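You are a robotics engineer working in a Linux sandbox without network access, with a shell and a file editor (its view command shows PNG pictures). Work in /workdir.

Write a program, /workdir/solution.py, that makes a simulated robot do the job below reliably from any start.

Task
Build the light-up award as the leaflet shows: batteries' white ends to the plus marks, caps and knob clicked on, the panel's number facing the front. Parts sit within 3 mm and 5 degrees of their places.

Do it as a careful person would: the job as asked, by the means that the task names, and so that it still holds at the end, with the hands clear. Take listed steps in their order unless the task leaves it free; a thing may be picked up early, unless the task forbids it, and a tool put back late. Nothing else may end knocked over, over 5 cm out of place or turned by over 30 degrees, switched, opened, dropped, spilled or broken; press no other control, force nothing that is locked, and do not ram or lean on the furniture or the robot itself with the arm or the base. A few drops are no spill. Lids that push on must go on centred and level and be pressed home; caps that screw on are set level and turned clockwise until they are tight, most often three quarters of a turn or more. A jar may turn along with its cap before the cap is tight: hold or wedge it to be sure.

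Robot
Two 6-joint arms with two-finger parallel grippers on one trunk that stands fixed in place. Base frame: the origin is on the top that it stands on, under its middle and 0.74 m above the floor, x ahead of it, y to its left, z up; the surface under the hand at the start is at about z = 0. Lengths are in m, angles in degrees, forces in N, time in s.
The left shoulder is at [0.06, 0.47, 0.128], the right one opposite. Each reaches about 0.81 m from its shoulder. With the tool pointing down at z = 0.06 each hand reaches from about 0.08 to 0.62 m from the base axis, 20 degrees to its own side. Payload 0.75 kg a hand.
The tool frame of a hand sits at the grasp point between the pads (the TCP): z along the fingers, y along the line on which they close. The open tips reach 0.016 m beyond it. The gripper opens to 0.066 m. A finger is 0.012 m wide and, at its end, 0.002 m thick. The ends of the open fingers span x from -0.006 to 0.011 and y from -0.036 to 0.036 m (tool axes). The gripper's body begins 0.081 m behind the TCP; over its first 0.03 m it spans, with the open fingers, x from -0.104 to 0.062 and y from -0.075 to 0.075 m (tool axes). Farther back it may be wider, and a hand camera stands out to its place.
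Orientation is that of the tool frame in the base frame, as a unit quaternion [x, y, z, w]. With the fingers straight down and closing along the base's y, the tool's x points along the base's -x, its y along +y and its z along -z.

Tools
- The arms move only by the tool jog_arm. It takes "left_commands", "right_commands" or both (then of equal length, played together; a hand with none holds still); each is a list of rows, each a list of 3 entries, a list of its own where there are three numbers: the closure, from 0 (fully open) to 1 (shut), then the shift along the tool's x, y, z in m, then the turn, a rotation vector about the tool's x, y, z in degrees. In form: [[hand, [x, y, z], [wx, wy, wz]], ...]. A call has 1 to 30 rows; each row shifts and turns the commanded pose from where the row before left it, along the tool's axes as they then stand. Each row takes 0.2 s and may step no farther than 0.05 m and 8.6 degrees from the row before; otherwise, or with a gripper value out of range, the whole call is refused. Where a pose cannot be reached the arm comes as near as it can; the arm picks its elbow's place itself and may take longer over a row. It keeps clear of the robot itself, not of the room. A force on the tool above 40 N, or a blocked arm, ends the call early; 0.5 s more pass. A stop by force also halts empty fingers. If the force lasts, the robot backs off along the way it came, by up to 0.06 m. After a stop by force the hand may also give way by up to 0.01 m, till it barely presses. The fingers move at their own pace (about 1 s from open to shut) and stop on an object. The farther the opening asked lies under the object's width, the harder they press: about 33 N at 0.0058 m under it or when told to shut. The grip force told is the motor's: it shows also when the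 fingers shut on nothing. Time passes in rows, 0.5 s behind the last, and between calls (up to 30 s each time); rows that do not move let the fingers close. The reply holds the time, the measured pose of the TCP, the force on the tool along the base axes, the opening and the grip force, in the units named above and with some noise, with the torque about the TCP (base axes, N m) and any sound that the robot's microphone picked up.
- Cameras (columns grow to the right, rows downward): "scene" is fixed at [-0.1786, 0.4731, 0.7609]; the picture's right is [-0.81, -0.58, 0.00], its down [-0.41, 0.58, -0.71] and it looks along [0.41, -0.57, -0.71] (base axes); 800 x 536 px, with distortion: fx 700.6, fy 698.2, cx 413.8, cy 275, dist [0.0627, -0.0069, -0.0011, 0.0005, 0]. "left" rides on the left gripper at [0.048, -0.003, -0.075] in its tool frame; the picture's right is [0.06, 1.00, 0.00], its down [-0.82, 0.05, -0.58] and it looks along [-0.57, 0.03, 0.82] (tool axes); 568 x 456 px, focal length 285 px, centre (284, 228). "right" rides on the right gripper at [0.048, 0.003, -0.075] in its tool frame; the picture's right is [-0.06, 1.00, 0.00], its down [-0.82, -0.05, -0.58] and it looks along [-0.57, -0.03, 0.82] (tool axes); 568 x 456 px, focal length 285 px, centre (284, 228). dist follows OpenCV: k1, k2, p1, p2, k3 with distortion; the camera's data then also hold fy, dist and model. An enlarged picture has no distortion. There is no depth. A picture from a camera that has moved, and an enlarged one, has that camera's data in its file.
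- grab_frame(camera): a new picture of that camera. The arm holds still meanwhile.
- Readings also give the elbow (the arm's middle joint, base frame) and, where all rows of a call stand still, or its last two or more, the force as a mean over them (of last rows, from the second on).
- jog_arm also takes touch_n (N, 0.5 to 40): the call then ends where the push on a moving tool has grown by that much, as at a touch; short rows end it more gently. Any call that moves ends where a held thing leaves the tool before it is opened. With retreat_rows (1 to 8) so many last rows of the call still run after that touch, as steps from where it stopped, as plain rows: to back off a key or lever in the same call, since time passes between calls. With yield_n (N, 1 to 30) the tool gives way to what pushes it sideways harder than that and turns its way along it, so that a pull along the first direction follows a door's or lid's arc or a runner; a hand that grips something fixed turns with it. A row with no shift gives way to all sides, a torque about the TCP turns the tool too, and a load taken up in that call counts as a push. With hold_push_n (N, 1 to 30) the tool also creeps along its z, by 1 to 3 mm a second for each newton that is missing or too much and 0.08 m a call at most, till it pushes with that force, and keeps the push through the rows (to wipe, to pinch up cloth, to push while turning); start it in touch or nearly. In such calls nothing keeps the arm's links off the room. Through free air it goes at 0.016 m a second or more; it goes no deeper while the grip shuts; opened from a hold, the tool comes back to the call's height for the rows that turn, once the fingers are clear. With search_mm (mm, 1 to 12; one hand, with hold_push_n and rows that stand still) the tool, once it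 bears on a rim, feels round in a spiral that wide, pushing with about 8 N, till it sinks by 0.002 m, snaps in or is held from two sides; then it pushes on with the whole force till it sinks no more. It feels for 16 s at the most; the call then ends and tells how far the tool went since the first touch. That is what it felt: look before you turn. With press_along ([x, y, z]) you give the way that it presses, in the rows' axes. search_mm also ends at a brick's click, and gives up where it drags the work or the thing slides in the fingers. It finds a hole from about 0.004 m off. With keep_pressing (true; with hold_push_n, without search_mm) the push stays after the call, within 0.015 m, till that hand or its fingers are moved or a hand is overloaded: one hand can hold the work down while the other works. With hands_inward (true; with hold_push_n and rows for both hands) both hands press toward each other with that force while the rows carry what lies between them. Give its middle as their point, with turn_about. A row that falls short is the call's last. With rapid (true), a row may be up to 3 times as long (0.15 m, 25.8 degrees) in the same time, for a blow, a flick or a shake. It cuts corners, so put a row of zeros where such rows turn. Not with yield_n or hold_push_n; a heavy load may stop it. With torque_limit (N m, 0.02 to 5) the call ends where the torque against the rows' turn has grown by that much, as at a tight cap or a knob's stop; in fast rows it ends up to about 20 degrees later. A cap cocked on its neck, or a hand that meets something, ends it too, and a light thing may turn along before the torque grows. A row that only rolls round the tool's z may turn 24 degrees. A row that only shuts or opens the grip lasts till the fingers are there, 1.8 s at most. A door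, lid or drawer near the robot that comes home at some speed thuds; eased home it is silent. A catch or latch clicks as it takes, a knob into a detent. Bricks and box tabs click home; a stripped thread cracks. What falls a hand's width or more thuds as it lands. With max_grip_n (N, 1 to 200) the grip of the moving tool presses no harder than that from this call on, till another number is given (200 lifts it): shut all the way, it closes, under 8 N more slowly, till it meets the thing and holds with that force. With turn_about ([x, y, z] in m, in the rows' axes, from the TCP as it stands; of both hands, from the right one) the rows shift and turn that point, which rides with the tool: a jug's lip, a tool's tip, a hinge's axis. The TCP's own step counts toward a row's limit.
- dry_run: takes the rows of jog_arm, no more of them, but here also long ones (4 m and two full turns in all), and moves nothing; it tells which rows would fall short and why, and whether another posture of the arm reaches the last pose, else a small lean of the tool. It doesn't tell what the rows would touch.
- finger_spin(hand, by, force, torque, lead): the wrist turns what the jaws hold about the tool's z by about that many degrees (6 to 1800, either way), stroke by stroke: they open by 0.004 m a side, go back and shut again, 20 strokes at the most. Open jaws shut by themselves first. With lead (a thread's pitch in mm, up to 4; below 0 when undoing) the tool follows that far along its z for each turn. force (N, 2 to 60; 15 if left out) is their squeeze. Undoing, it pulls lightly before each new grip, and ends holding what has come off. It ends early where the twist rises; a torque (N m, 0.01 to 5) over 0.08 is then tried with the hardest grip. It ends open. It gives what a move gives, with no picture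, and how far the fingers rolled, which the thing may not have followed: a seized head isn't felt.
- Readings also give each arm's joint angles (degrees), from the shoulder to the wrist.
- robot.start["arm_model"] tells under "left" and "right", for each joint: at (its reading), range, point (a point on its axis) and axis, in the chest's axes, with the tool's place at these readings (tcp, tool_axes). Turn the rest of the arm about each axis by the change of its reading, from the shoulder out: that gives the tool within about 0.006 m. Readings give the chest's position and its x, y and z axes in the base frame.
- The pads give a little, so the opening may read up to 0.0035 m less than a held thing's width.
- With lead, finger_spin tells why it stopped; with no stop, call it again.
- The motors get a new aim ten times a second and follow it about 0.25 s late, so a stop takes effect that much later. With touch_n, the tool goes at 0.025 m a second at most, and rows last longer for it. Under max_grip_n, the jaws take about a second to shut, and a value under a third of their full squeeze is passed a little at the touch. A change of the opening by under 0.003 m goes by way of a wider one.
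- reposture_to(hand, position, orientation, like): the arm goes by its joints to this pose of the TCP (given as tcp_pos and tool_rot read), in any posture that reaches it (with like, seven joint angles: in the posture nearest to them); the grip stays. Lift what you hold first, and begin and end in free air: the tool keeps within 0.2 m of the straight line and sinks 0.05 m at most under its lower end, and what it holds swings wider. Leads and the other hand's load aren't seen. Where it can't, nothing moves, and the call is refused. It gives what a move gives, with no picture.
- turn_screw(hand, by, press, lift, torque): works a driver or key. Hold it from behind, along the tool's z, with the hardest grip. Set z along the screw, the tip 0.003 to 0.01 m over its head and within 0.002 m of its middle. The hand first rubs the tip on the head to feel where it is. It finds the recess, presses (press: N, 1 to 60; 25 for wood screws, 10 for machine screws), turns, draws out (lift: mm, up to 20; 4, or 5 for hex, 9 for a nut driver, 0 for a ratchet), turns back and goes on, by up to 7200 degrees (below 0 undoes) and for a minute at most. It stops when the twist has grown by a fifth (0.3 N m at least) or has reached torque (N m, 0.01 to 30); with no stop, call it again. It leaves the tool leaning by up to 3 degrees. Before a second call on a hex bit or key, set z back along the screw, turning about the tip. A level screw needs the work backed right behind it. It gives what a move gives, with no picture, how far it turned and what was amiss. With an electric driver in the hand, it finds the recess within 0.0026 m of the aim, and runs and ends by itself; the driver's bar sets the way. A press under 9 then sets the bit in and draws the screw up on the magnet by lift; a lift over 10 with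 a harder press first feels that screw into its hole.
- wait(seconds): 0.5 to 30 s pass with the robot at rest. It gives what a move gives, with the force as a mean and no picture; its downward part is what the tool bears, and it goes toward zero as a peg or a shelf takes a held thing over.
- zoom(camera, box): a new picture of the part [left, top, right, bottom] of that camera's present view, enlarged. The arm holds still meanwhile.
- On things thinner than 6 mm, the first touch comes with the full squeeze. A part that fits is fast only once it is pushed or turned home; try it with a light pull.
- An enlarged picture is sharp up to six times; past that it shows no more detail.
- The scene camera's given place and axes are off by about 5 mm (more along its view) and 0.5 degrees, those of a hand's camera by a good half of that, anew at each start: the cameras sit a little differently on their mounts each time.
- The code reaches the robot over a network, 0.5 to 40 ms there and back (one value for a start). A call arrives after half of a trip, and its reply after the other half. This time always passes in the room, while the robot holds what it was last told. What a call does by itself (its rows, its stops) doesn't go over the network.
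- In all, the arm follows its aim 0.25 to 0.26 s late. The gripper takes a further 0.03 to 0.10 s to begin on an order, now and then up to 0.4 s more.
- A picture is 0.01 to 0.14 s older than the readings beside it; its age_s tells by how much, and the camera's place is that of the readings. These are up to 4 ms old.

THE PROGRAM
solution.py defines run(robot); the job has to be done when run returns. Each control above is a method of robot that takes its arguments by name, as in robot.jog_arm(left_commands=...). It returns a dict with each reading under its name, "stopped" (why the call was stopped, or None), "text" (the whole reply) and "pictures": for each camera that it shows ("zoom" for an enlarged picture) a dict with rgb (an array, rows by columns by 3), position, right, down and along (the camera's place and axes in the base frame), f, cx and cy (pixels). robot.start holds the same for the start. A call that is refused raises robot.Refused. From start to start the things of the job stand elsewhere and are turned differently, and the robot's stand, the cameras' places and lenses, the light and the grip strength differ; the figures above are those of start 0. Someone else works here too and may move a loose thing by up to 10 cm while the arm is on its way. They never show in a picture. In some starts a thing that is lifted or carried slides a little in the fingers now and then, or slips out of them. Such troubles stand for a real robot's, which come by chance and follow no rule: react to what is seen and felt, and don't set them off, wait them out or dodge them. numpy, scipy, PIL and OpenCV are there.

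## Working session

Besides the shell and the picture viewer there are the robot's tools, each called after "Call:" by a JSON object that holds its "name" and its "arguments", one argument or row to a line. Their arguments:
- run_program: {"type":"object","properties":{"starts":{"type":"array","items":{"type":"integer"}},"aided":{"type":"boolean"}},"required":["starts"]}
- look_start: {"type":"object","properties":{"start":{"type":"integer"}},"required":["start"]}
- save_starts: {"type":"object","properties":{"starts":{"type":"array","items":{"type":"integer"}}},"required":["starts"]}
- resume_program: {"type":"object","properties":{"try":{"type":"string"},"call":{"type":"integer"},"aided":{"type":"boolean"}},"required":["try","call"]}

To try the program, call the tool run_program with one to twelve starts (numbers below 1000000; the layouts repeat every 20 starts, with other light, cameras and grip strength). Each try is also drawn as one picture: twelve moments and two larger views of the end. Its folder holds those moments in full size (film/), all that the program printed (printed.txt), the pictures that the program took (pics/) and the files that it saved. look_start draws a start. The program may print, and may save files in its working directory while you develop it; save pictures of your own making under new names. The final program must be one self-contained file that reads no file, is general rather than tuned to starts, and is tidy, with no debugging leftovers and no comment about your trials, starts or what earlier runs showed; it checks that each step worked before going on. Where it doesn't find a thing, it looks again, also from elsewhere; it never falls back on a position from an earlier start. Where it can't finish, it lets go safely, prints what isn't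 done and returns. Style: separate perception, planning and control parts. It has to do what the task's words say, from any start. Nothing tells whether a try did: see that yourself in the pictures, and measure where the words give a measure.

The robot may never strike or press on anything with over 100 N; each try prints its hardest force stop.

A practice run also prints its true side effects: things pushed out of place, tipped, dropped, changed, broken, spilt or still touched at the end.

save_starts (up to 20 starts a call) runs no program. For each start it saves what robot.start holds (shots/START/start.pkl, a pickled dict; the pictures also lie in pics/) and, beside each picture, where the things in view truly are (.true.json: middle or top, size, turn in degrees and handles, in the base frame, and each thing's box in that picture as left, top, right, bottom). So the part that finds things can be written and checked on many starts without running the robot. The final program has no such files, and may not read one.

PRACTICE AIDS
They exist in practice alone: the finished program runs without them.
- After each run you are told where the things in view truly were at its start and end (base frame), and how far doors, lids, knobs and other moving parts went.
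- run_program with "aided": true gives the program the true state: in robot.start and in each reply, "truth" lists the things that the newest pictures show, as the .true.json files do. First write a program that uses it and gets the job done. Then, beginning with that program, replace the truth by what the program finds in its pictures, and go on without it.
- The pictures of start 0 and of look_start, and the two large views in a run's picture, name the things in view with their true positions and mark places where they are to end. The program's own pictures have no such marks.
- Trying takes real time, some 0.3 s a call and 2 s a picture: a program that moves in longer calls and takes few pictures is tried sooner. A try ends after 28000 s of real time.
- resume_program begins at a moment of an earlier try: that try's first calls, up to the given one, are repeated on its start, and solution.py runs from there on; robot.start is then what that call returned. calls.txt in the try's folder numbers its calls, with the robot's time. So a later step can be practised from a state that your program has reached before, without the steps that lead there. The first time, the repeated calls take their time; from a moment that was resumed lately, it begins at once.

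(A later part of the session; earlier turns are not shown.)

```bash
cd /workdir/dev; cat s20_fit.py s22_find.py
```

```text
# ======================================================================================================================
# Perception: pictures, and fitting a shape's edges to them
# ======================================================================================================================

class View:
    """A picture without distortion, and the pose of its camera (x right, y down, z along the view)."""

    def __init__(self, rgb, camera, focal, centre, valid=None, riders=(), source='scene'):
        self.rgb, self.camera, self.focal, self.centre = rgb, camera, focal, np.asarray(centre, float)
        self.source = source
        self.size = np.array(rgb.shape[1::-1])
        self.valid = np.ones(rgb.shape[:2], bool) if valid is None else valid
        self.riders = list(riders)       # shapes that stand in the way, placed in the camera's frame
        self.tones = cv2.GaussianBlur(rgb.astype(np.float32) + 25, (0, 0), 0.7)

    @classmethod
    def of(cls, picture, camera=None):
        if camera is None:
            camera = camera_pose(picture)
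        rgb, centre = picture['rgb'], np.array([picture['cx'], picture['cy']]) - PIXEL_MIDDLE
        if picture.get('dist') is not None:
            lens = np.array([[picture['f'], 0, centre[0]], [0, picture.get('fy', picture['f']), centre[1]], [0, 0, 1]])
            square = lens.copy()
            square[1, 1] = picture['f']
            rgb = cv2.undistort(rgb, lens, np.asarray(picture['dist'], float), None, square)
        return cls(rgb, camera, picture['f'], centre)

    @property
    def eye(self):
        return self.camera[:3, 3]

    def add_riders(self, riders):
        self.riders = self.riders + riders
        covered = np.zeros(self.valid.shape, np.uint8)
        for shape, place in riders:
            for solid in shape.solids:
                points = solid.ahead_of(place, 3 * MM)
                if len(points) > 2:
                    pixels = np.clip(self.centre + self.focal * points[:, :2] / points[:, 2:], -2e4, 2e4)
                    cv2.fillConvexPoly(covered, cv2.convexHull(pixels.astype(np.int32)), 1)
        self.valid = self.valid & (cv2.dilate(covered, np.ones((5, 5), np.uint8)) == 0)

    def without(self, placed):
        """The same view with the placed shapes masked out."""
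        view = copy.copy(self)
        view.add_riders([(shape, inverse(self.camera) @ place) for shape, place in placed])
        return view

    def hidden(self, points, blockers=()):
        """Which points lie behind the riders or the given placed shapes."""
        hidden = np.zeros(len(points), bool)
        for shape, place in [(shape, self.camera @ place) for shape, place in self.riders] + list(blockers):
            local = inverse(place)
            eye, local_points = apply(local, self.eye), apply(local, points)
            for solid in shape.solids:
                hidden |= solid.hides(eye, local_points, 0.4 * MM)
        return hidden

    def project(self, points):
        local = apply(inverse(self.camera), points)
        return self.centre + self.focal * local[..., :2] / np.maximum(local[..., 2:], 1e-4)

    def rays(self, pixels):
        flat = (np.asarray(pixels, float) - self.centre) / self.focal
        return unit(np.concatenate([flat, np.ones_like(flat[..., :1])], axis=-1)) @ self.camera[:3, :3].T

    def on_level(self, pixels, height):
        rays = self.rays(pixels)
        return self.eye + rays * (height - self.eye[2]) / np.minimum(rays[..., 2:], -1e-3)

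    def frames(self, pixels, border=2):
        return ((pixels >= border) & (pixels <= self.size - 1 - border)).all(axis=-1)

    def shows(self, pixels, border=2):
        column, row = np.moveaxis(np.clip(pixels, 0, self.size - 1).round().astype(int), -1, 0)
        return self.frames(pixels, border) & self.valid[row, column]

    def pixel_size(self, point):
        return max((point - self.eye) @ self.camera[:3, 2], 1 * MM) / self.focal

    def coarser(self, point, pixel_size):
        """The picture scaled down until a pixel covers about that much at a point."""
        factor = round(pixel_size / self.pixel_size(point))
        if factor < 2:
            return self
        columns, rows = self.size // factor
        rgb = cv2.resize(self.rgb[:rows * factor, :columns * factor], (columns, rows), interpolation=cv2.INTER_AREA)
        return View(rgb, self.camera, self.focal / factor, (self.centre + 0.5) / factor - 0.5,
                    self.valid[::factor, ::factor][:rows, :columns], self.riders, self.source)

    def sample(self, pixels, image=None):
        pixels = np.asarray(pixels, np.float32)
        grid = pixels.reshape(-1, pixels.shape[-2], 2)
        found = cv2.remap(self.tones if image is None else image, grid, None, cv2.INTER_LINEAR,
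                          borderMode=cv2.BORDER_REPLICATE)
        return found.reshape(pixels.shape[:-1] + (-1,))

    def aimed_at(self, point, pixel_size, half):
        """The picture as a camera at the same place would take it, looking straight at a point."""
        ray = point - self.eye
        camera = pose(self.eye, turn_onto(self.camera[:3, 2], ray) @ self.camera[:3, :3])
        focal = np.linalg.norm(ray) / pixel_size
        grid = np.moveaxis(np.mgrid[-half:half + 1, -half:half + 1][::-1], 0, -1) / focal
        pixels = self.project(apply(camera, np.concatenate([grid, np.ones_like(grid[..., :1])], axis=-1)))
        shrink = self.focal / focal
        source = cv2.GaussianBlur(self.rgb, (0, 0), 0.4 * shrink) if shrink > 1.5 else self.rgb
        return View(self.sample(pixels, source), camera, focal, (half, half), self.shows(pixels, 1))


PIXEL_MIDDLE = 0.5


def camera_pose(picture):
    axes = np.c_[picture['right'], picture['down'], picture['along']]
    return pose(picture['position'], Rotation.from_matrix(axes).as_matrix())


class EdgeSamples:
    """Points on the edges of a placed shape that a view should show, with their pixels and image normals."""

    def __init__(self, view, shape, place, blockers=(), apart=0.0):
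        edges = shape.seen_edges(apply(inverse(place), view.eye))
        edges = edges[view.frames(view.project(apply(place, edges[:, :3])), 3)]
        edges = edges[~view.hidden(apply(place, edges[:, :3]), blockers)]
        pixels = view.project(apply(place, edges[:, :3]))
        along = view.project(apply(place, edges[:, :3] + 0.1 * MM * edges[:, 3:6])) - pixels
        keep = np.unique((pixels / apart).round(), axis=0, return_index=True)[1] if apart else slice(None)
        self.points, self.pixels, self.weights = edges[keep, :3], pixels[keep], edges[keep, 13]
        self.along = unit(along[keep])
        self.across = self.along[:, ::-1] * [1, -1]

    def find_edges(self, view, reach):
        """For each point: how far across the edge the picture's best edge lies (pixels), and its contrast."""
        offsets = np.arange(-reach - 2, reach + 3)
        profile = sum(view.sample((self.pixels + side * self.along)[:, None] + offsets[:, None] * self.across[:, None])
                      for side in (-1.5, 0, 1.5)) / 3
        slope = np.linalg.norm(profile[:, 2:] - profile[:, :-2], axis=2)
        before, middle, after = slope[:, :-2], slope[:, 1:-1], slope[:, 2:]
        contrast = middle / profile[:, 2:-2].mean(axis=2)
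        peaks = (middle >= before) & (middle > after) & (contrast > FAINT_EDGE)
        merit = peaks * np.sqrt(np.minimum(contrast, 0.6)) * np.exp(-(offsets[2:-2] / reach) ** 2)
        best = np.arange(len(merit)), merit.argmax(axis=1)
        fine = (before[best] - after[best]) / np.minimum(2 * (before[best] - 2 * middle[best] + after[best]), -1e-6)
        return offsets[2:-2][best[1]] + np.clip(fine, -0.5, 0.5), contrast[best] * peaks[best]


FAINT_EDGE = 0.06


class Fit:
    """A fitted pose, the share of the shape's edges that were found there, and how well they pin the pose down."""

    def __init__(self, place, support, count, information):
        self.place, self.support, self.count, self.information = place, support, count, information

    def spread(self):
        return np.sqrt(np.diag(np.linalg.inv(self.information)))


def looseness(shift, tilt):
    """The information matrix of a guess that is good to so many metres and radians, along its own axes."""
    return np.diag(1 / np.r_[np.broadcast_to(shift, 3), np.broadcast_to(tilt, 3)] ** 2)


def edge_rates(view, samples, place):
    """How many pixels each sample moves across its edge for a unit step of the shape, in its own axes."""
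    to_camera = inverse(view.camera) @ place
    local = apply(to_camera, samples.points)
    depthward = -(samples.across * local[:, :2]).sum(axis=1) / local[:, 2]
    by_shift = (np.c_[samples.across, depthward] * view.focal / local[:, 2:]) @ to_camera[:3, :3]
    return np.c_[by_shift, np.cross(samples.points, by_shift)]


def fit_shape(views, shape, start, belief, trust, blockers=(), reaches=(6, 4, 3, 2, 2)):
    """Moves a shape from its start until its edges lie on those of the views, held softly to a believed pose."""
    place, information, found, expected = start, trust, 0.0, 0.0
    for reach in reaches:
        rates, misses, weights, expected = [np.zeros((0, 6))], [[]], [[]], 0.0
        for view in views:
            samples = EdgeSamples(view, shape, place, blockers)
            if len(samples.points):
                miss, contrast = samples.find_edges(view, reach)
                rates.append(edge_rates(view, samples, place))
                misses.append(miss)
                weights.append(samples.weights * np.minimum(contrast / (3 * FAINT_EDGE), 1))
                expected += samples.weights.sum()
        rates, misses, weights = np.vstack(rates), np.concatenate(misses), np.concatenate(weights)
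        to_belief, step = step_between(place, belief), np.zeros(6)
        for _ in range(4):
            robust = weights / (1 + ((misses - rates @ step) / (0.4 * reach)) ** 2) ** 2
            scaled = rates * (robust / (0.5 + 0.25 * reach) ** 2)[:, None]
            information = trust + scaled.T @ rates
            step = np.linalg.solve(information, trust @ to_belief + scaled.T @ misses)
        place = stepped(place, step)
        found = weights[np.abs(misses - rates @ step) < 1.2].sum()
    return Fit(place, found / max(expected, 1.0), expected, information)


def search_shape(view, shape, guesses, reach, pixel_size, blockers=(), keep=3):
    """Slides each guessed pose over the picture, up to a reach in metres; gives the best poses with their scores."""
    corners = apply(guesses[0], shape.corners())
    middle = corners.mean(axis=0)
    slide = int(reach / pixel_size)
    half = slide + int(1.15 * np.linalg.norm(corners - middle, axis=1).max() / pixel_size) + 4
    crop = view.aimed_at(middle, pixel_size, half)
    slopes = [cv2.Sobel(np.log(crop.tones), -1, *order, scale=0.25) for order in ((1, 0), (0, 1))]
    total = np.sqrt((slopes[0] ** 2 + slopes[1] ** 2).sum(axis=2)) + 1e-6
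    usable = cv2.erode(crop.valid.astype(np.uint8), np.ones((5, 5), np.uint8)) > 0
    answers = []
    for angle in np.arange(8) * math.pi / 8:
        slope = np.linalg.norm(slopes[0] * math.cos(angle) + slopes[1] * math.sin(angle), axis=2)
        answer = cv2.GaussianBlur((slope / total) ** 8 * total ** 2 / (total ** 2 + 0.15 ** 2), (0, 0), 0.9)
        answers.append(np.pad(np.where(usable, answer, 0.1).astype(np.float32), slide))
    results = []
    for guess in guesses:
        samples = EdgeSamples(crop, shape, guess, blockers, apart=2.0)
        bins = (np.arctan2(samples.across[:, 1], samples.across[:, 0]) * 8 / math.pi).round().astype(int) % 8
        score = np.zeros((2 * slide + 1,) * 2, np.float32)
        for (column, row), index in zip(samples.pixels.round().astype(int), bins):
            score += answers[index][row:row + 2 * slide + 1, column:column + 2 * slide + 1]
        score /= max(len(bins), 10)
        for _ in range(2):
            row, column = np.unravel_index(score.argmax(), score.shape)
            swing = turn_onto(crop.camera[:3, 2], crop.rays(crop.centre + [column - slide, row - slide]))
            results.append((float(score[row, column]), pose(view.eye, swing) @ pose(-view.eye) @ guess, guess))
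            cv2.circle(score, (int(column), int(row)), 4, 0, -1)
    return sorted(results, key=lambda result: -result[0])[:keep]


def match_shape(view, shape, guesses, reach, trust, blockers=(), tries=3):
    """Finds a shape near one of the guessed poses: by sliding, then by a coarse fit, then by a fine one."""
    middle = apply(guesses[0], shape.corners().mean(axis=0))
    pixel_size = max(0.4 * shape.spacing * MM, view.pixel_size(middle))
    coarse = view.coarser(middle, pixel_size)
    fits = []
    for _, start, guess in search_shape(view, shape, guesses, reach, pixel_size, blockers, tries):
        fits.append((fit_shape([coarse], shape, start, guess, trust, blockers, reaches=(6, 4, 3, 2, 2)), guess))
    fit, guess = max(fits, key=lambda pair: pair[0].support)
    if coarse is view:
        return fit
    fine = fit_shape([view.coarser(middle, pixel_size / 3)], shape, fit.place, guess, trust, blockers, (5, 3, 3))
    return Fit(fine.place, fit.support, fit.count, fine.information)


# ======================================================================================================================
# Perception: finding things by their paints, and confirming them by their edges
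# ======================================================================================================================

CELL = 2 * MM
TABLE_AREA = (np.array([0.02, -0.72]), np.array([0.78, 0.72]))


def ramp(values, low, high):
    return np.clip((values - low) / (high - low), 0, 1)


def log_colours(tones):
    """Redness, yellowness and lightness, on scales on which the exposure and the colour cast only add a constant."""
    logs = np.log(tones - 15)
    return np.stack([logs[..., 0] - logs[..., 1], logs[..., 1] - logs[..., 2], logs.mean(axis=-1)], axis=-1)


def colour_cast(views):
    """The redness and yellowness that a camera gives to grey things."""
    colours = np.vstack([log_colours(view.tones[::6, ::6][view.valid[::6, ::6]]) for view in views])
    colours = colours[(colours[:, 2] > math.log(80)) & (colours[:, 2] < math.log(200)), :2]
    cast = np.percentile(colours, 15, axis=0)
    for width in (0.1, 0.06, 0.04):
        cast = np.median(colours[np.linalg.norm(colours - cast, axis=1) < width], axis=0)
    return cast


def paint_share(paint, colours):
    """How much each colour, taken against the board's grey, looks like a paint."""
    red, yellow, light = np.moveaxis(colours, -1, 0)
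    grey = 1 - ramp(np.hypot(red, yellow), 0.07, 0.15)
    return {'teal': lambda: ramp(-red, 0.06, 0.2),
            'brass': lambda: ramp(yellow, 0.38, 0.52),
            'pine': lambda: ramp(yellow, 0.2, 0.26) * (1 - ramp(yellow, 0.45, 0.55)),
            'walnut': lambda: ramp(red - yellow, 0.0, 0.07) * ramp(red, 0.1, 0.18),
            'white': lambda: grey * ramp(light, 0.12, 0.36),
            'paper': lambda: (1 - ramp(np.hypot(red, yellow), 0.1, 0.18)) * ramp(light, 0.1, 0.3),
            'dark': lambda: grey * ramp(-light, 0.12, 0.5)}[paint]()


def stencil(outline, yaw, half):
    """Weights whose sum over a chart is high where an outline is filled and its surroundings are not."""
    inside = np.zeros((2 * half + 1,) * 2, np.uint8)
    corners = outline @ rot_z(yaw)[:2, :2].T * MM / CELL + half
    cv2.fillConvexPoly(inside, (corners[:, ::-1] * 16).round().astype(np.int32), 1, shift=4)
    apart = cv2.distanceTransform(1 - inside, cv2.DIST_L2, 3)
    around = (apart > 2) & (apart < 6)
    return (inside / inside.sum() - 1.2 * around / around.sum()).astype(np.float32)


def upright_trust(place, shift, tilt):
    """Like looseness, but with the doubts given along the room's axes."""
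    axes = np.kron(np.eye(2), place[:3, :3])
    return axes.T @ looseness(shift, tilt) @ axes


def board_lightness(view, cast):
    """How light the board would look in a view."""
    pixels = np.argwhere(view.valid[::8, ::8])[:, ::-1] * 8
    flat = view.on_level(pixels, BOARD_TOP)[:, :2]
    on_table = ((flat > TABLE_AREA[0]) & (flat < TABLE_AREA[1])).all(axis=1)
    colours = log_colours(view.tones[pixels[:, 1], pixels[:, 0]])[on_table if on_table.any() else slice(None)]
    return np.percentile(colours[:, 2] - 0.15 * ramp(colours[:, 1] - cast[1], 0.05, 0.15), 45)


class Chart:
    """Some views of the table, laid together as a map of colours in which things are sought."""

    HEIGHT = 11 * MM
    LEAST_PAINT, LEAST_SUPPORT = 0.12, 0.55

    def __init__(self, bench, views, area=TABLE_AREA):
        self.views, self.screens = views, bench.screens()
        low, high = np.maximum(area[0], TABLE_AREA[0]), np.minimum(area[1], TABLE_AREA[1])
        flat = np.moveaxis(np.mgrid[low[0]:high[0]:CELL, low[1]:high[1]:CELL], 0, -1)
        self.ground = np.dstack([flat, bench.ground(flat)])
        self.layers, self.weights = [], np.full(flat.shape[:2], 1e-3)
        points = self.ground + Z_AXIS * self.HEIGHT
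        for view in views:
            view = view.coarser(points.mean(axis=(0, 1)), CELL / 2).without(self.screens)
            pixels, cast = view.project(points), bench.casts[view.source]
            shown = view.shows(pixels)
            if shown.any():
                colours = log_colours(view.sample(pixels)[shown]) - np.r_[cast, board_lightness(view, cast)]
                weight = unit(points[shown] - view.eye)[:, 2] ** 4
                self.layers.append((shown, weight, colours.astype(np.float32)))
                self.weights[shown] += weight

    def paint(self, name):
        total = np.zeros_like(self.weights)
        for shown, weight, colours in self.layers:
            total[shown] += weight * paint_share(name, colours)
        return (total / self.weights).astype(np.float32)

    def spots(self, kind):
        """The places where the paints look most like the kind: (score, frame on the ground), best first."""
        paints = [self.paint(name) for name, _ in kind.patches]
        extent = max(np.linalg.norm(outline, axis=1).max() for _, outline in kind.patches) * MM
        best, yaws = np.full(self.weights.shape, -1, np.float32), np.zeros(self.weights.shape)
        for yaw in kind.yaws:
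            scores = [np.maximum(cv2.filter2D(paint, -1, stencil(outline, yaw, int(extent / CELL) + 7),
                                              borderType=cv2.BORDER_CONSTANT), 0)
                      for paint, (_, outline) in zip(paints, kind.patches)]
            score = scores[0] * (0.5 + 0.5 * scores[-1] if len(scores) > 1 else 1)
            yaws[score > best] = yaw
            best = np.maximum(best, score)
        while best.max() > self.LEAST_PAINT:
            index = np.unravel_index(best.argmax(), best.shape)
            yield float(best[index]), pose(self.ground[index], rot_z(yaws[index]))
            apart = np.linalg.norm(self.ground[..., :2] - self.ground[index][:2], axis=2)
            best[apart < max(0.6 * extent, 0.014)] = -1

    def best_views(self, kind, place, count):
        """The views that show most of a placed thing, and show it largest."""
        points = apply(place, kind.shape.edges[::5, :3])

        def merit(view):
            shown = view.shows(view.project(points)) & ~view.hidden(points, self.screens)
            ray = place[:3, 3] - view.eye
            return shown.mean() ** 3 * view.focal * -unit(ray)[2] / np.linalg.norm(ray)

        merits = np.array([merit(view) for view in self.views])
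        return [self.views[index] for index in np.argsort(-merits)[:count] if merits[index] > 0]

    def confirm(self, kind, spot):
        """The best fit of the kind's edges near a spot."""
        yaws = (0, -4 * DEG, 4 * DEG) if len(kind.yaws) > 1 else (0,)
        guesses = [spot @ pose(rotation=rot_z(yaw)) @ rest for rest in kind.rests for yaw in yaws]
        trust = upright_trust(guesses[0], [0.02, 0.02, 0.004], np.array([2, 2, 10]) * DEG)
        fits = [match_shape(view, kind.shape, guesses, 0.008 + 0.1 * kind.radius, trust, self.screens)
                for view in self.best_views(kind, guesses[0], 2)]
        return max(fits, key=lambda fit: fit.support * fit.count, default=None)

    def find(self, kind, taken=()):
        """The fit of the likeliest thing of a kind that is at none of the taken places, or None."""
        best, best_merit = None, 0.0
        free = ((score, spot) for score, spot in self.spots(kind)
                if all(np.linalg.norm(spot[:2, 3] - place[:2, 3]) > 0.013 for place in taken))
        for score, spot in itertools.islice(free, 5):
            if score <= best_merit:
                break
            fit = self.confirm(kind, spot)
            if fit and fit.support > self.LEAST_SUPPORT and score * fit.support ** 2 > best_merit:
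                best, best_merit = fit, score * fit.support ** 2
        return best
```

```bash
cd /workdir/dev; cat s30_plan.py s32_grasp.py s50_crew.py dbg.py ld.py
```

```text
# ======================================================================================================================
# Planning: clearance, routes and places to look from
# ======================================================================================================================

HORIZON = 0.04       # clearances beyond this all count the same
TRAVEL_CLEARANCE = 0.02
HAND_SKIN = HAND.skin(14 * MM)
FINGER_SKINS = {side: np.vstack([finger.solids[0].skin(4 * MM), finger.skin(10 * MM)])
                for side, finger in FINGERS.items()}


class Obstacles:
    """Placed shapes that are in the way, and those that are to be given a wide berth."""

    def __init__(self, placed, shunned=(), above=-math.inf):
        solids = [(solid, place, berth) for group, berth in ((placed, 0.0), (shunned, 0.025))
                  for shape, place in group for solid in shape.solids
                  if apply(place, solid.corners)[:, 2].max() > above]
        self.planes = [solid.planes @ inverse(place) - [0, 0, 0, berth] for solid, place, berth in solids]
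        self.low = np.array([apply(place, solid.corners).min(axis=0) - berth for solid, place, berth in solids])
        self.high = np.array([apply(place, solid.corners).max(axis=0) + berth for solid, place, berth in solids])

    def gap(self, points, radius=0.0, least=HORIZON):
        """How near balls around the points come to anything, if that is nearer than the least so far."""
        apart = np.maximum(self.low - points.max(axis=0), points.min(axis=0) - self.high).max(axis=1) - radius
        for index in np.argsort(apart):
            if apart[index] >= least:
                break
            planes = self.planes[index]
            gap = (points @ planes[:, :3].T + planes[:, 3]).max(axis=1).min() - radius
            least = min(least, max(gap, apart[index]))
        return least


class Mover:
    """An arm among obstacles, with its jaws at some opening and perhaps a load (points in the tool's frame)."""

    def __init__(self, arm, obstacles, opening, load=None):
        self.arm, self.obstacles, self.load = arm, obstacles, load
        self.fingers = [skin + [0, side * opening / 2, 0] for side, skin in FINGER_SKINS.items()]

    def clearance(self, joints, enough=HORIZON):
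        points, _, tool = self.arm.chain(joints)
        least = self.obstacles.gap(np.linspace(points[2], points[3], 6), 0.055, enough)
        least = self.obstacles.gap(apply(tool, HAND_SKIN), 0.005, least)
        for skin in self.fingers + ([] if self.load is None else [self.load]):
            least = self.obstacles.gap(apply(tool, skin), 0.0, least)
        return least

    def exits(self, joints):
        """Ways up from a posture into free air: straight up, back along the fingers, or by the shoulder."""
        tool, needed = self.arm.tool(joints), min(self.clearance(joints), 0.008) - 0.002
        lever = np.linalg.norm(tool[:2, 3] - self.arm.shoulder[:2])
        styles = (lambda rise: self.arm.reach(raised(tool, rise), -3 * DEG),
                  lambda rise: self.arm.reach(tool @ pose([0, 0, -rise]), -3 * DEG),
                  lambda rise: joints - np.eye(6)[1] * rise / max(lever, 0.3))
        found = [[joints]] if self.clearance(joints) >= TRAVEL_CLEARANCE else []
        for style in styles:
            path = [joints]
            for count in range(1, 17):
                after = style(count * 0.015)
                if after is None or np.abs(after - path[-1]).max() > 25 * DEG:
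                    break
                clearance = self.clearance(after)
                if clearance < needed:
                    break
                path = path + [after]
                if clearance >= TRAVEL_CLEARANCE and count in (1, 2, 3, 5, 7, 10, 13, 16):
                    found.append(path)
        return found

    def crossing(self, first, last, needed):
        """The joints turned evenly from one posture to another, or None if that comes too near to something."""
        reach = np.array([0.6, 0.6, 0.5, 0.25, 0.25, 0.15])
        count = math.ceil(max(np.linalg.norm((last - first) * reach) / 0.025, 1))
        path = list(np.linspace(first, last, count + 1)[1:])
        middle_first = sorted(range(count - 1), key=lambda index: abs(index - count / 2))
        return path if all(self.clearance(path[index], needed) >= needed for index in middle_first) else None

    def route(self, start, goal):
        """Legs of a path that keeps clear of everything, each a list of postures; None if there is none."""
        needed = min(self.clearance(start), self.clearance(goal), TRAVEL_CLEARANCE)
        near = np.abs(goal - start).max() < 12 * DEG
        direct = self.crossing(start, goal, 0.8 * needed if near else TRAVEL_CLEARANCE)
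        if direct:
            return [direct]
        pairs = sorted(itertools.product(self.exits(start), self.exits(goal)),
                       key=lambda pair: len(pair[0]) + len(pair[1]))
        for out, back in pairs:
            across = self.crossing(out[-1], back[-1], TRAVEL_CLEARANCE)
            if across:
                return [leg for leg in (out[1:], across, back[-2::-1]) if leg]
        return None


def straight_path(arm, start, goal, step=0.01):
    """Postures that take the tool straight to a goal, or None if one is out of reach."""
    first = arm.tool(start)
    between = step_between(first, goal)
    count = math.ceil(max(np.linalg.norm(between[:3]) / step, np.linalg.norm(between[3:]) / (4 * DEG), 1))
    path = [arm.reach(blend(first, goal, share), -4 * DEG) for share in np.arange(1, count + 1) / count]
    return None if any(joints is None for joints in path) else path


CLEAR_RAY = unit([-0.2, 0, 1])      # in the tool's axes: the middle of what a hand's camera sees above the fingertips


def looking_at(arm, target, ray, yaw, distance):
    """The tool pose from which the hand's camera sees a target along a ray, with the picture turned by a yaw."""
    upright = rot_z(yaw) @ DOWN
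    rotation = turn_onto(upright @ CLEAR_RAY, ray) @ upright
    return pose(target - unit(ray) * distance - rotation @ arm.mount[:3, 3], rotation)


def survey_poses(arm):
    """High poses from which a hand's camera sees its half of the table."""
    side = np.sign(arm.shoulder[1])
    rows = ((0.13, 0.15), (0.27, 0.2), (0.41, 0.26), (0.56, 0.29))
    poses = []
    for (y, eye_y), order in (((0.4, 0.38), 1), ((0.11, 0.17), -1)):
        for x, eye_x in rows[::order]:
            ray = np.array([x - eye_x, 0, -0.37])
            tool = looking_at(arm, np.array([x, side * eye_y, 0]), ray, 0.0, np.linalg.norm(ray))
            poses.append(tool)
    return poses


def calibration_poses(arm, target):
    """An endless, varied series of poses that show the base from well above it."""
    chance = np.random.default_rng(0)
    for _ in range(3000):
        ray = np.r_[chance.uniform(-0.8, 0.8, 2), -1]
        tool = looking_at(arm, target, ray, chance.uniform(-100, 100) * DEG, chance.uniform(0.22, 0.32))
        if tool[2, 3] > 0.185 and arm.reach(tool, 3 * DEG) is not None:
            yield tool


# ======================================================================================================================
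# Planning: which hand takes a part, and how
# ======================================================================================================================

HOVER = 0.04            # the height above a grasp or a seat from which the hand looks at it
APPROACH_GAP = 0.014    # how much wider than a part the fingers stand as they come down on it
RELEASE_GAP = 0.008
DETOUR_COST = 2.0

Handling = collections.namedtuple('Handling', 'arm grip start goal cost')      # start and goal are poses of the part


def strain(mover, tool):
    """How awkward it is to come down to a tool pose; infinite where it cannot be done."""
    postures = [mover.arm.reach(raised(tool, height), 2 * DEG) for height in (0, 4 * MM, HOVER / 2, HOVER + 0.01)]
    if any(joints is None for joints in postures) or mover.clearance(postures[0], 1 * MM) < 1 * MM:
        return math.inf
    gap = HORIZON
    for joints in postures[1:]:
        gap = mover.clearance(joints, gap)
    return (3.5 * MM / max(gap, 1e-6)) ** 4 + (6 * DEG / min(mover.arm.leeway(joints) for joints in postures)) ** 2


def easiest(mover, places, grip):
    """The least strain with which a grip can be had at one of some places, and that place."""
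    return min(((strain(mover, place @ grip.tool), place) for place in places), key=lambda option: option[0])


def plan_handling(arms, obstacles, grips, starts, goals, bound=20.0):
    """The easiest way to bring a part from one of some poses to one of some others in one go, or None."""
    best = None
    for grip, arm in itertools.product(grips, arms):
        if grip.cost >= bound:
            break
        taking, start = easiest(Mover(arm, obstacles, min(grip.width + APPROACH_GAP, FULL_OPENING)), starts, grip)
        if grip.cost + taking < bound:
            leaving, goal = easiest(Mover(arm, obstacles, grip.width + RELEASE_GAP), goals, grip)
            if grip.cost + taking + leaving < bound:
                bound = grip.cost + taking + leaving
                best = Handling(arm, grip, start, goal, bound)
    return best


def free_spots(bench, thing, count):
    """Frames on the board, at various yaws, where a thing could lie with room around it; near to the base first."""
    around = Obstacles(bench.solids(but=[thing]), above=BOARD_TOP + 1 * MM)
    grid = sorted(itertools.product((-105, -55, 0, 55, 105), range(-300, 301, 50)), key=lambda spot: math.hypot(*spot))
    centres = [bench.base.place @ at(*spot) for spot in grid]
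    roomy = [centre for centre in centres if around.gap(raised(centre, 3 * MM)[None, :3, 3]) > 0.03]
    spots = [centre @ yaw for centre in roomy for yaw in ANY_YAW[::3]]
    return [spot for spot in spots
            if around.gap(apply(spot @ thing.kind.rests[0], thing.kind.skin)) > 0.015][:count]


def plan_way(arms, bench, thing, seat):
    """The first handling on the easiest way to a seat, and whether it ends there and not at a stop on the board."""
    kind, obstacles = thing.kind, Obstacles(bench.solids(but=[thing]))

    def between(start, goal, bound):
        return plan_handling(arms, obstacles, kind.grips, [start @ twin for twin in kind.twins],
                             [goal @ twin for twin in kind.twins], bound)

    direct = between(thing.place, seat, 20.0)
    best, bound = direct, direct.cost if direct else 20.0
    for spot in free_spots(bench, thing, 80) if kind is not PANEL else ():
        stop = spot @ kind.rests[0]
        onward = between(stop, seat, min(bound - DETOUR_COST - 1, 3.0))
        first = onward and between(thing.place, stop, bound - DETOUR_COST - onward.cost)
        if first:
            best, bound = first, first.cost + onward.cost + DETOUR_COST - 0.2
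    return best, best is direct


# ======================================================================================================================
# Control: both arms at the table, getting about and looking around
# ======================================================================================================================

class Crew:
    """The two hands: one works while the other waits to the side, or watches."""

    def __init__(self, robot, bench):
        self.robot, self.bench = robot, bench
        self.hands = [Hand(robot, side) for side in ('left', 'right')]
        self.arms = [hand.arm for hand in self.hands]

    def other(self, hand):
        return self.hands[1 - self.hands.index(hand)]

    def mover(self, hand):
        other = self.other(hand)
        obstacles = Obstacles(self.bench.solids(but=[hand.held, other.held]), other.body() + other.load())
        return Mover(hand.arm, obstacles, hand.width, apply(hand.hold, hand.held.kind.skin) if hand.held else None)

    def try_going(self, hand, tool):
        goal = hand.arm.reach(tool, -2 * DEG)
        legs = goal is not None and self.mover(hand).route(hand.joints, goal)
        if legs:
            hand.follow(*legs)
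        return bool(legs)

    def go(self, hand, tool):
        if not self.try_going(hand, tool):
            self.park(self.other(hand))
            self.park(hand)
            if not self.try_going(hand, tool):
                raise Setback(f'the {hand.side} arm finds no free way')

    def park(self, hand):
        place = pose([0.27, hand.arm.shoulder[1], 0.28], DOWN)
        if np.linalg.norm(difference(hand.tool, place)[:3]) > 0.04:
            self.try_going(hand, place)

    def tour(self, hand, tools, count=99):
        """Pictures from up to so many of some poses."""
        self.park(self.other(hand))
        hand.open_to(FULL_OPENING)
        return list(itertools.islice((hand.look() for tool in tools if self.try_going(hand, tool)), count))


class Scout:
    """Calibrates the arms and finds the things."""

    def __init__(self, crew):
        self.crew, self.bench = crew, crew.bench

    def survey(self):
        for hand in self.crew.hands:
            self.crew.park(hand)
        tours = [self.crew.tour(hand, survey_poses(hand.arm)) for hand in self.crew.hands]
        for hand, views in zip(self.crew.hands, tours):
            self.bench.casts[hand.side] = colour_cast(views)
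        views = tours[0] + tours[1]
        calibration = self.calibrate_roughly(tours)
        self.place_fixtures(views)
        for hand in self.crew.hands[::-1]:
            poses = calibration_poses(hand.arm, self.bench.base.place[:3, 3])
            for count in (2, 5):
                for view in self.crew.tour(hand, poses, count):
                    calibration.sight(view, calibration.base)
                    views.append(view)
                calibration.solve()
        self.bench.base.place = calibration.base
        self.place_fixtures(views)
        chart = Chart(self.bench, views)
        for thing in self.bench.parts:
            self.place(thing, chart)

    def calibrate_roughly(self, tours):
        fits = [Chart(self.bench, views).find(BASE_KIND) for views in tours]
        while not any(fits):
            raise Setback('the base is not to be seen')
        best = max(filter(None, fits), key=lambda fit: fit.support * fit.count)
        calibration = Calibration(self.crew.arms, best.place)
        for fit, views in zip(fits, tours):
            calibration.fingers[views[0].arm] = sight_fingers(views)
            for view in views:
                calibration.sight(view, (fit or best).place)
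        calibration.solve()
        self.bench.base.place = calibration.base
        return calibration

    def place_fixtures(self, views):
        for view in views:
            view.repose()
        self.bench.leaflet.place = None
        for thing in (self.bench.leaflet, self.bench.stand):
            self.place(thing, Chart(self.bench, views))
        self.bench.of_kind(PANEL)[0].place = self.bench.stand.place

    def place(self, thing, chart):
        if thing.kind is PANEL:
            return True
        taken = [other.place for other in self.bench.of_kind(thing.kind)
                 if other is not thing and other.place is not None]
        fit = chart.find(thing.kind, taken)
        if fit:
            thing.place = self.bench.grounded(thing.kind, fit.place)
        return fit is not None

    def search(self, thing):
        """Looks for a thing around where it last was, then all over the table."""
        last, thing.place = thing.place, None
        if last is not None:
            hand = min(self.crew.hands, key=lambda hand: np.linalg.norm(hand.arm.shoulder - last[:3, 3]))
            views = self.crew.tour(hand, calibration_poses(hand.arm, last[:3, 3]), 4)
            if views and self.place(thing, Chart(self.bench, views, (last[:2, 3] - 0.22, last[:2, 3] + 0.22))):
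                return
        views = [view for hand in self.crew.hands for view in self.crew.tour(hand, survey_poses(hand.arm))]
        if not self.place(thing, Chart(self.bench, views)):
            raise Setback(f'the {thing.kind.name} is not to be seen')


def upright(kind, place):
    """The pose of a thing, with a battery's arbitrary roll taken out."""
    if kind is not BATTERY:
        return place
    return place @ pose(rotation=rot_y(math.atan2(place[2, 0], place[2, 2])))


# ---- development wrapper (not part of the final program)
import pickle,os,time,json,base64
np.set_printoptions(precision=2,suppress=True,linewidth=200)
_log=open('log.txt','w',buffering=1);_S=dict(calls=0,pic=0,job=None)
def L(*a): print('[%d]'%_S['calls'],*a,file=_log)
class _R:
    def __init__(s,r): s.r=r;s.start=r.start;s.Refused=r.Refused
    def __getattr__(s,n):
        def f(**k):
            _S['calls']+=1;rep=getattr(s.r,n)(**k)
            new=set(rep)-_S.setdefault('keys',set(rep));_S['keys']|=new
            for x in new:
                if 'times' not in x and 'allow' not in x: L('NEWKEY',x,str(rep[x])[:200])
            if rep['stopped']: L('STOPPED',rep['stopped'])
            for x in rep:
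                if 'sound' in x or 'heard' in x: L('SOUND',rep[x])
            _S['truth']=rep.get('truth')
            return rep
        return f
def _wrap(o,name,after=None,before=None):
    g=o is None;f=globals()[name] if g else getattr(o,name)
    def w(*a,**k):
        if before: before(*a,**k)
        r=f(*a,**k)
        if after: after(r,*a,**k)
        return r
    globals().__setitem__(name,w) if g else setattr(o,name,w)
def _name(shape): return next((k.name.split()[-1] for k in ORDER+(BASE_KIND,STAND,LEAFLET) if k.shape is shape),'pin%d'%PIN_SHAPES.index(shape) if shape in PIN_SHAPES else '?')
def _fit(fit,view,shape,guess,reach,trust,blockers=(),*a,**k):
    _S['pic']+=1;d=difference(guess,fit.place)
    L('  fit#%d %s sup %.2f n %d d'%(_S['pic'],_name(shape),fit.support,fit.count),np.r_[d[:3]/MM,d[3:]/DEG].round(1),'sd',(fit.spread()[:3]/MM))
    im=view.rgb[...,::-1].copy()
    for u in EdgeSamples(view,shape,fit.place,blockers).pixels: cv2.circle(im,tuple((u*16).round().astype(int).tolist()),12,(0,255,0),-1,cv2.LINE_AA,4)
    os.makedirs('fits',exist_ok=True);cv2.imwrite('fits/%03d.jpg'%_S['pic'],im)
    pickle.dump(dict(png=cv2.imencode('.png',view.rgb)[1],camera=view.camera,focal=view.focal,centre=view.centre,tool=getattr(view,'tool',None),opening=getattr(view,'opening',None),source=view.source,shape=_name(shape),guess=guess,place=fit.place,trust=trust,reach=reach,
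        blockers=[(_name(s) if _name(s)!='?' else 'hand' if s is HAND else 'link' if s is LINK else 'f1' if s is FINGERS[1] else 'f-1',p) for s,p in blockers]),open('fits/%03d.pkl'%_S['pic'],'wb'))
_wrap(None,'measure',_fit)
def _sent(r,h,*a,**k):
    x=''
    if h.held: x=' part %s'%(apply(inverse(_S['gauge'].base if _S.get('gauge') and _S['gauge'].hand is h else _S['job'].bench.base.place),(h.tool@h.hold)[:3,3])/MM).round(1)
    L('   ',h.side[0],_S.get('what',''),(h.tool[:3,3]/MM).round(1),'b %.1f w %.1f'%(h.bearing,h.width/MM)+x);_S.setdefault('hist',[]).append((_S['calls'],h.side,_S.get('what'),h.command.copy(),h.reading.copy(),h.force,h.bearing))
_wrap(Hand,'send',_sent)
for _n in('follow','aim','sink_to','relax','ease_off','push_down','open_to','shut'): _wrap(Hand,_n,before=lambda *a,_n=_n,**k:_S.update(what=_n))
_wrap(Hand,'aim',lambda r,h,g,p,t,height=0,**k:L('  aimed',r,h.miss(g,p,height)[0]/np.r_[[MM]*3,[DEG]*3]))
_wrap(Gauge,'__init__',lambda r,g,*a:_S.update(gauge=g))
def _rel(r,g,*a,**k):
    p=inverse(g.base)@g.hand.tool@g.hand.hold;L('  REL',(p[:3,3]/MM).round(2),(turn_vector(p[:3,:3]@rot_z(-round(heading(p[:3,0])/math.pi)*math.pi))/DEG).round(1))
_wrap(Gauge,'sight_base',lambda r,g:g.hand.held and _rel(r,g))
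_wrap(None,'weigh_up',lambda r,h:L('  hold',(h.hold[:3,3]/MM),'up',h.hold[:2,2]/DEG))
_wrap(Builder,'check',lambda r,*a:L('CHECK',r/np.r_[[MM]*3,[DEG]*3]))
_wrap(Builder,'pick',before=lambda b,h,t,p:L('PICK',t.kind.name,h.side,'tilt %.0f cost %.1f'%(angle_between(p.grip.tool[:3,2],-Z_AXIS)/DEG,p.cost),t.place[:3,3]/MM))
_wrap(Scout,'search',lambda r,s,t:L('FOUND',t.kind.name,t.place[:3,3]/MM),lambda s,t:L('SEARCH',t.kind.name))
_wrap(Calibration,'solve',lambda r,c:L('cal',len(c.sightings),'rms %.2f'%np.sqrt((c.errors(c.unknowns)[27:]**2).mean()),c.base[:3,3]/MM))
_wrap(Scout,'survey',lambda r,s:[L('at',t.kind.name,None if t.place is None else (t.place[:3,3]/MM).round()) for t in [s.bench.leaflet]+s.bench.parts])
_wrap(Setback,'__init__',lambda r,s,*a:L('SETBACK',*a))
def _snap(b,kind,seat):
    L('INSTALL',kind.name,seat[:3,3]/MM,'cpu %.0f'%time.process_time());B=b.bench;_S['gauge']=None
    pickle.dump(dict(calls=_S['calls'],casts=B.casts,things=[(t.place,t.seat) for t in [B.base,B.leaflet,B.stand]+B.parts],start=_S['start'],
        hands=[(h.arm.offsets,h.arm.mount,{k:getattr(h,k) for k in('reading','command','way','lost','closure','given_mount','width','force')}) for h in b.crew.hands]),open('snap_%d.pkl'%_S['calls'],'wb'))
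_wrap(Builder,'install',before=_snap)
_init=Builder.__init__
def _restore(b,robot):
    path=robot.start['time']>1
    if path: d=pickle.loads(base64.b64decode(_SNAP));robot.start=d['start']
    _S['start']={k:v for k,v in robot.start.items() if k!='truth'}
    _init(b,robot);_S['job']=b
    if path:
        B=b.bench;B.casts=d['casts'];_S['calls']=d['calls']
        for t,(p,s) in zip([B.base,B.leaflet,B.stand]+B.parts,d['things']): t.place,t.seat=p,s
        for h,(o,m,x) in zip(b.crew.hands,d['hands']): h.arm.offsets,h.arm.mount=o,m;h.__dict__.update(x)
Builder.__init__=_restore
_run=run
def run(robot):
    try: _run(_R(robot))
    except Exception:
        import traceback;L(traceback.format_exc());print(traceback.format_exc()[-400:])
    pickle.dump(_S.get('hist'),open('hist.pkl','wb'))
    L('END cpu %.0f'%time.process_time())
import pickle,glob,time
for f in('s00_head','s05_kin','s10_kit','s11_parts','s12_kinds','s20_fit','s22_find','s25_cal','s30_plan'): exec(open(f'/workdir/dev/{f}.py').read())
np.set_printoptions(precision=2,suppress=True,linewidth=200)
LOGS={int(p.split('start')[1].split('/')[0]):p for p in sorted(glob.glob('/workdir/runs/00[89]_start*/log.pkl'))}
def load(n,cal=True):
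    L=pickle.load(open(LOGS[n],'rb'));arms=[]
    for s,(o,m,g) in zip(('left','right'),L['arms']):
        a=Arm(s,L['start']);a.offsets,a.mount=(o,m) if cal else (np.zeros(6),g);arms.append(a)
    V=[HandView(p,arms[0 if l else 1],r,o) for l,p,r,o in L['views']]
    return L,arms,V
def overlay(view,items,blockers=(),scale=1,im=None):
    if im is None: im=cv2.resize(view.rgb[...,::-1],None,fx=scale,fy=scale,interpolation=cv2.INTER_CUBIC)
    for k,(sh,pl) in enumerate(items):
        s=EdgeSamples(view,sh,pl,blockers)
        for u in s.pixels: cv2.circle(im,tuple((((u+.5)*scale-.5)*16).round().astype(int).tolist()),12,[(0,255,0),(255,0,255),(255,255,0),(0,0,255)][k%4],-1,cv2.LINE_AA,4)
    return im
def mont(ims,cols,sc=1,out='/tmp/m.png'):
    ims=[cv2.resize(i,None,fx=sc,fy=sc,interpolation=cv2.INTER_AREA if sc<1 else cv2.INTER_CUBIC) for i in ims]
    h=max(i.shape[0] for i in ims);w=max(i.shape[1] for i in ims);M=np.zeros(((len(ims)+cols-1)//cols*h,cols*w,3),np.uint8)
    for k,i in enumerate(ims):
        r,c=divmod(k,cols);M[r*h:r*h+i.shape[0],c*w:c*w+i.shape[1]]=i if i.ndim==3 else i[...,None]
    cv2.imwrite(out,M)
def truth_guesses(L):
    tb=[t for t in L['truth'] if t['name']=='light kit board'][0]['centre'];d=L['base'][:3,3]-[tb[0]-.02,tb[1],.015]
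    out=[]
    for t in L['truth']:
        c=np.array(t['centre'])+d;y=t['yaw']*DEG+math.pi/2;n=t['name']
        if n=='led bar': out.append((n,BAR,[pose(c,rot_z(y)@rot_y(r))@pose([0,0,-.008]) for r in((0,) if t['tilt']<45 else (math.pi/2,-math.pi/2))]))
        if n=='teal battery': out.append((n,BATTERY,[pose(c,rot_z(y+r)) for r in(0,math.pi)]))
        if n=='slotted cover': out.append((n,COVER,[pose(c-[0,0,.011],rot_z(y+r)) for r in(0,math.pi)]))
        if n=='dome cap': out.append((n,CAP,[pose(c-[0,0,.007])]))
        if n=='dimmer knob': out.append((n,KNOB,[pose(c-[0,0,.008])]))
        if n=='light base': out.append((n,BASE_KIND,[L['base']]))
        if n=='light-up award leaflet': out.append((n,LEAFLET,[pose([*c[:2],0],rot_z(y))@pose([-.0965,0,0])]))
        if n=='engraved panel': out.append(('stand',STAND,[pose([*c[:2],.015])]))
    return out
SH=dict(bar=BAR.shape,battery=BATTERY.shape,cover=COVER.shape,cap=CAP.shape,knob=KNOB.shape,panel=PANEL.shape,base=BASE,stand=STAND.shape,leaflet=LEAFLET.shape,hand=HAND,link=LINK,f1=FINGERS[1]);SH['f-1']=FINGERS[-1];SH.update({'pin%d'%i:p for i,p in enumerate(PIN_SHAPES)})
def lfit(run,n):
    d=pickle.load(open(f'/workdir/runs/{run}/fits/{n:03d}.pkl','rb'))
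    v=View(cv2.imdecode(d['png'],1),d['camera'],d['focal'],d['centre'],source=d['source'])
    if d['tool'] is not None:
        v.tool=d['tool'];v.add_riders(fingers_at(inverse(v.camera)@v.tool,d['opening']))
    d['view']=v;d['blockers']=[(SH[s],p) for s,p in d['blockers']];return d
def crop(im,view,pts,scale,m=15):
    u=view.project(pts)*scale;a=np.maximum(u.min(0)-m*scale,0).astype(int);b=(u.max(0)+m*scale).astype(int);return im[a[1]:b[1],a[0]:b[0]]
```

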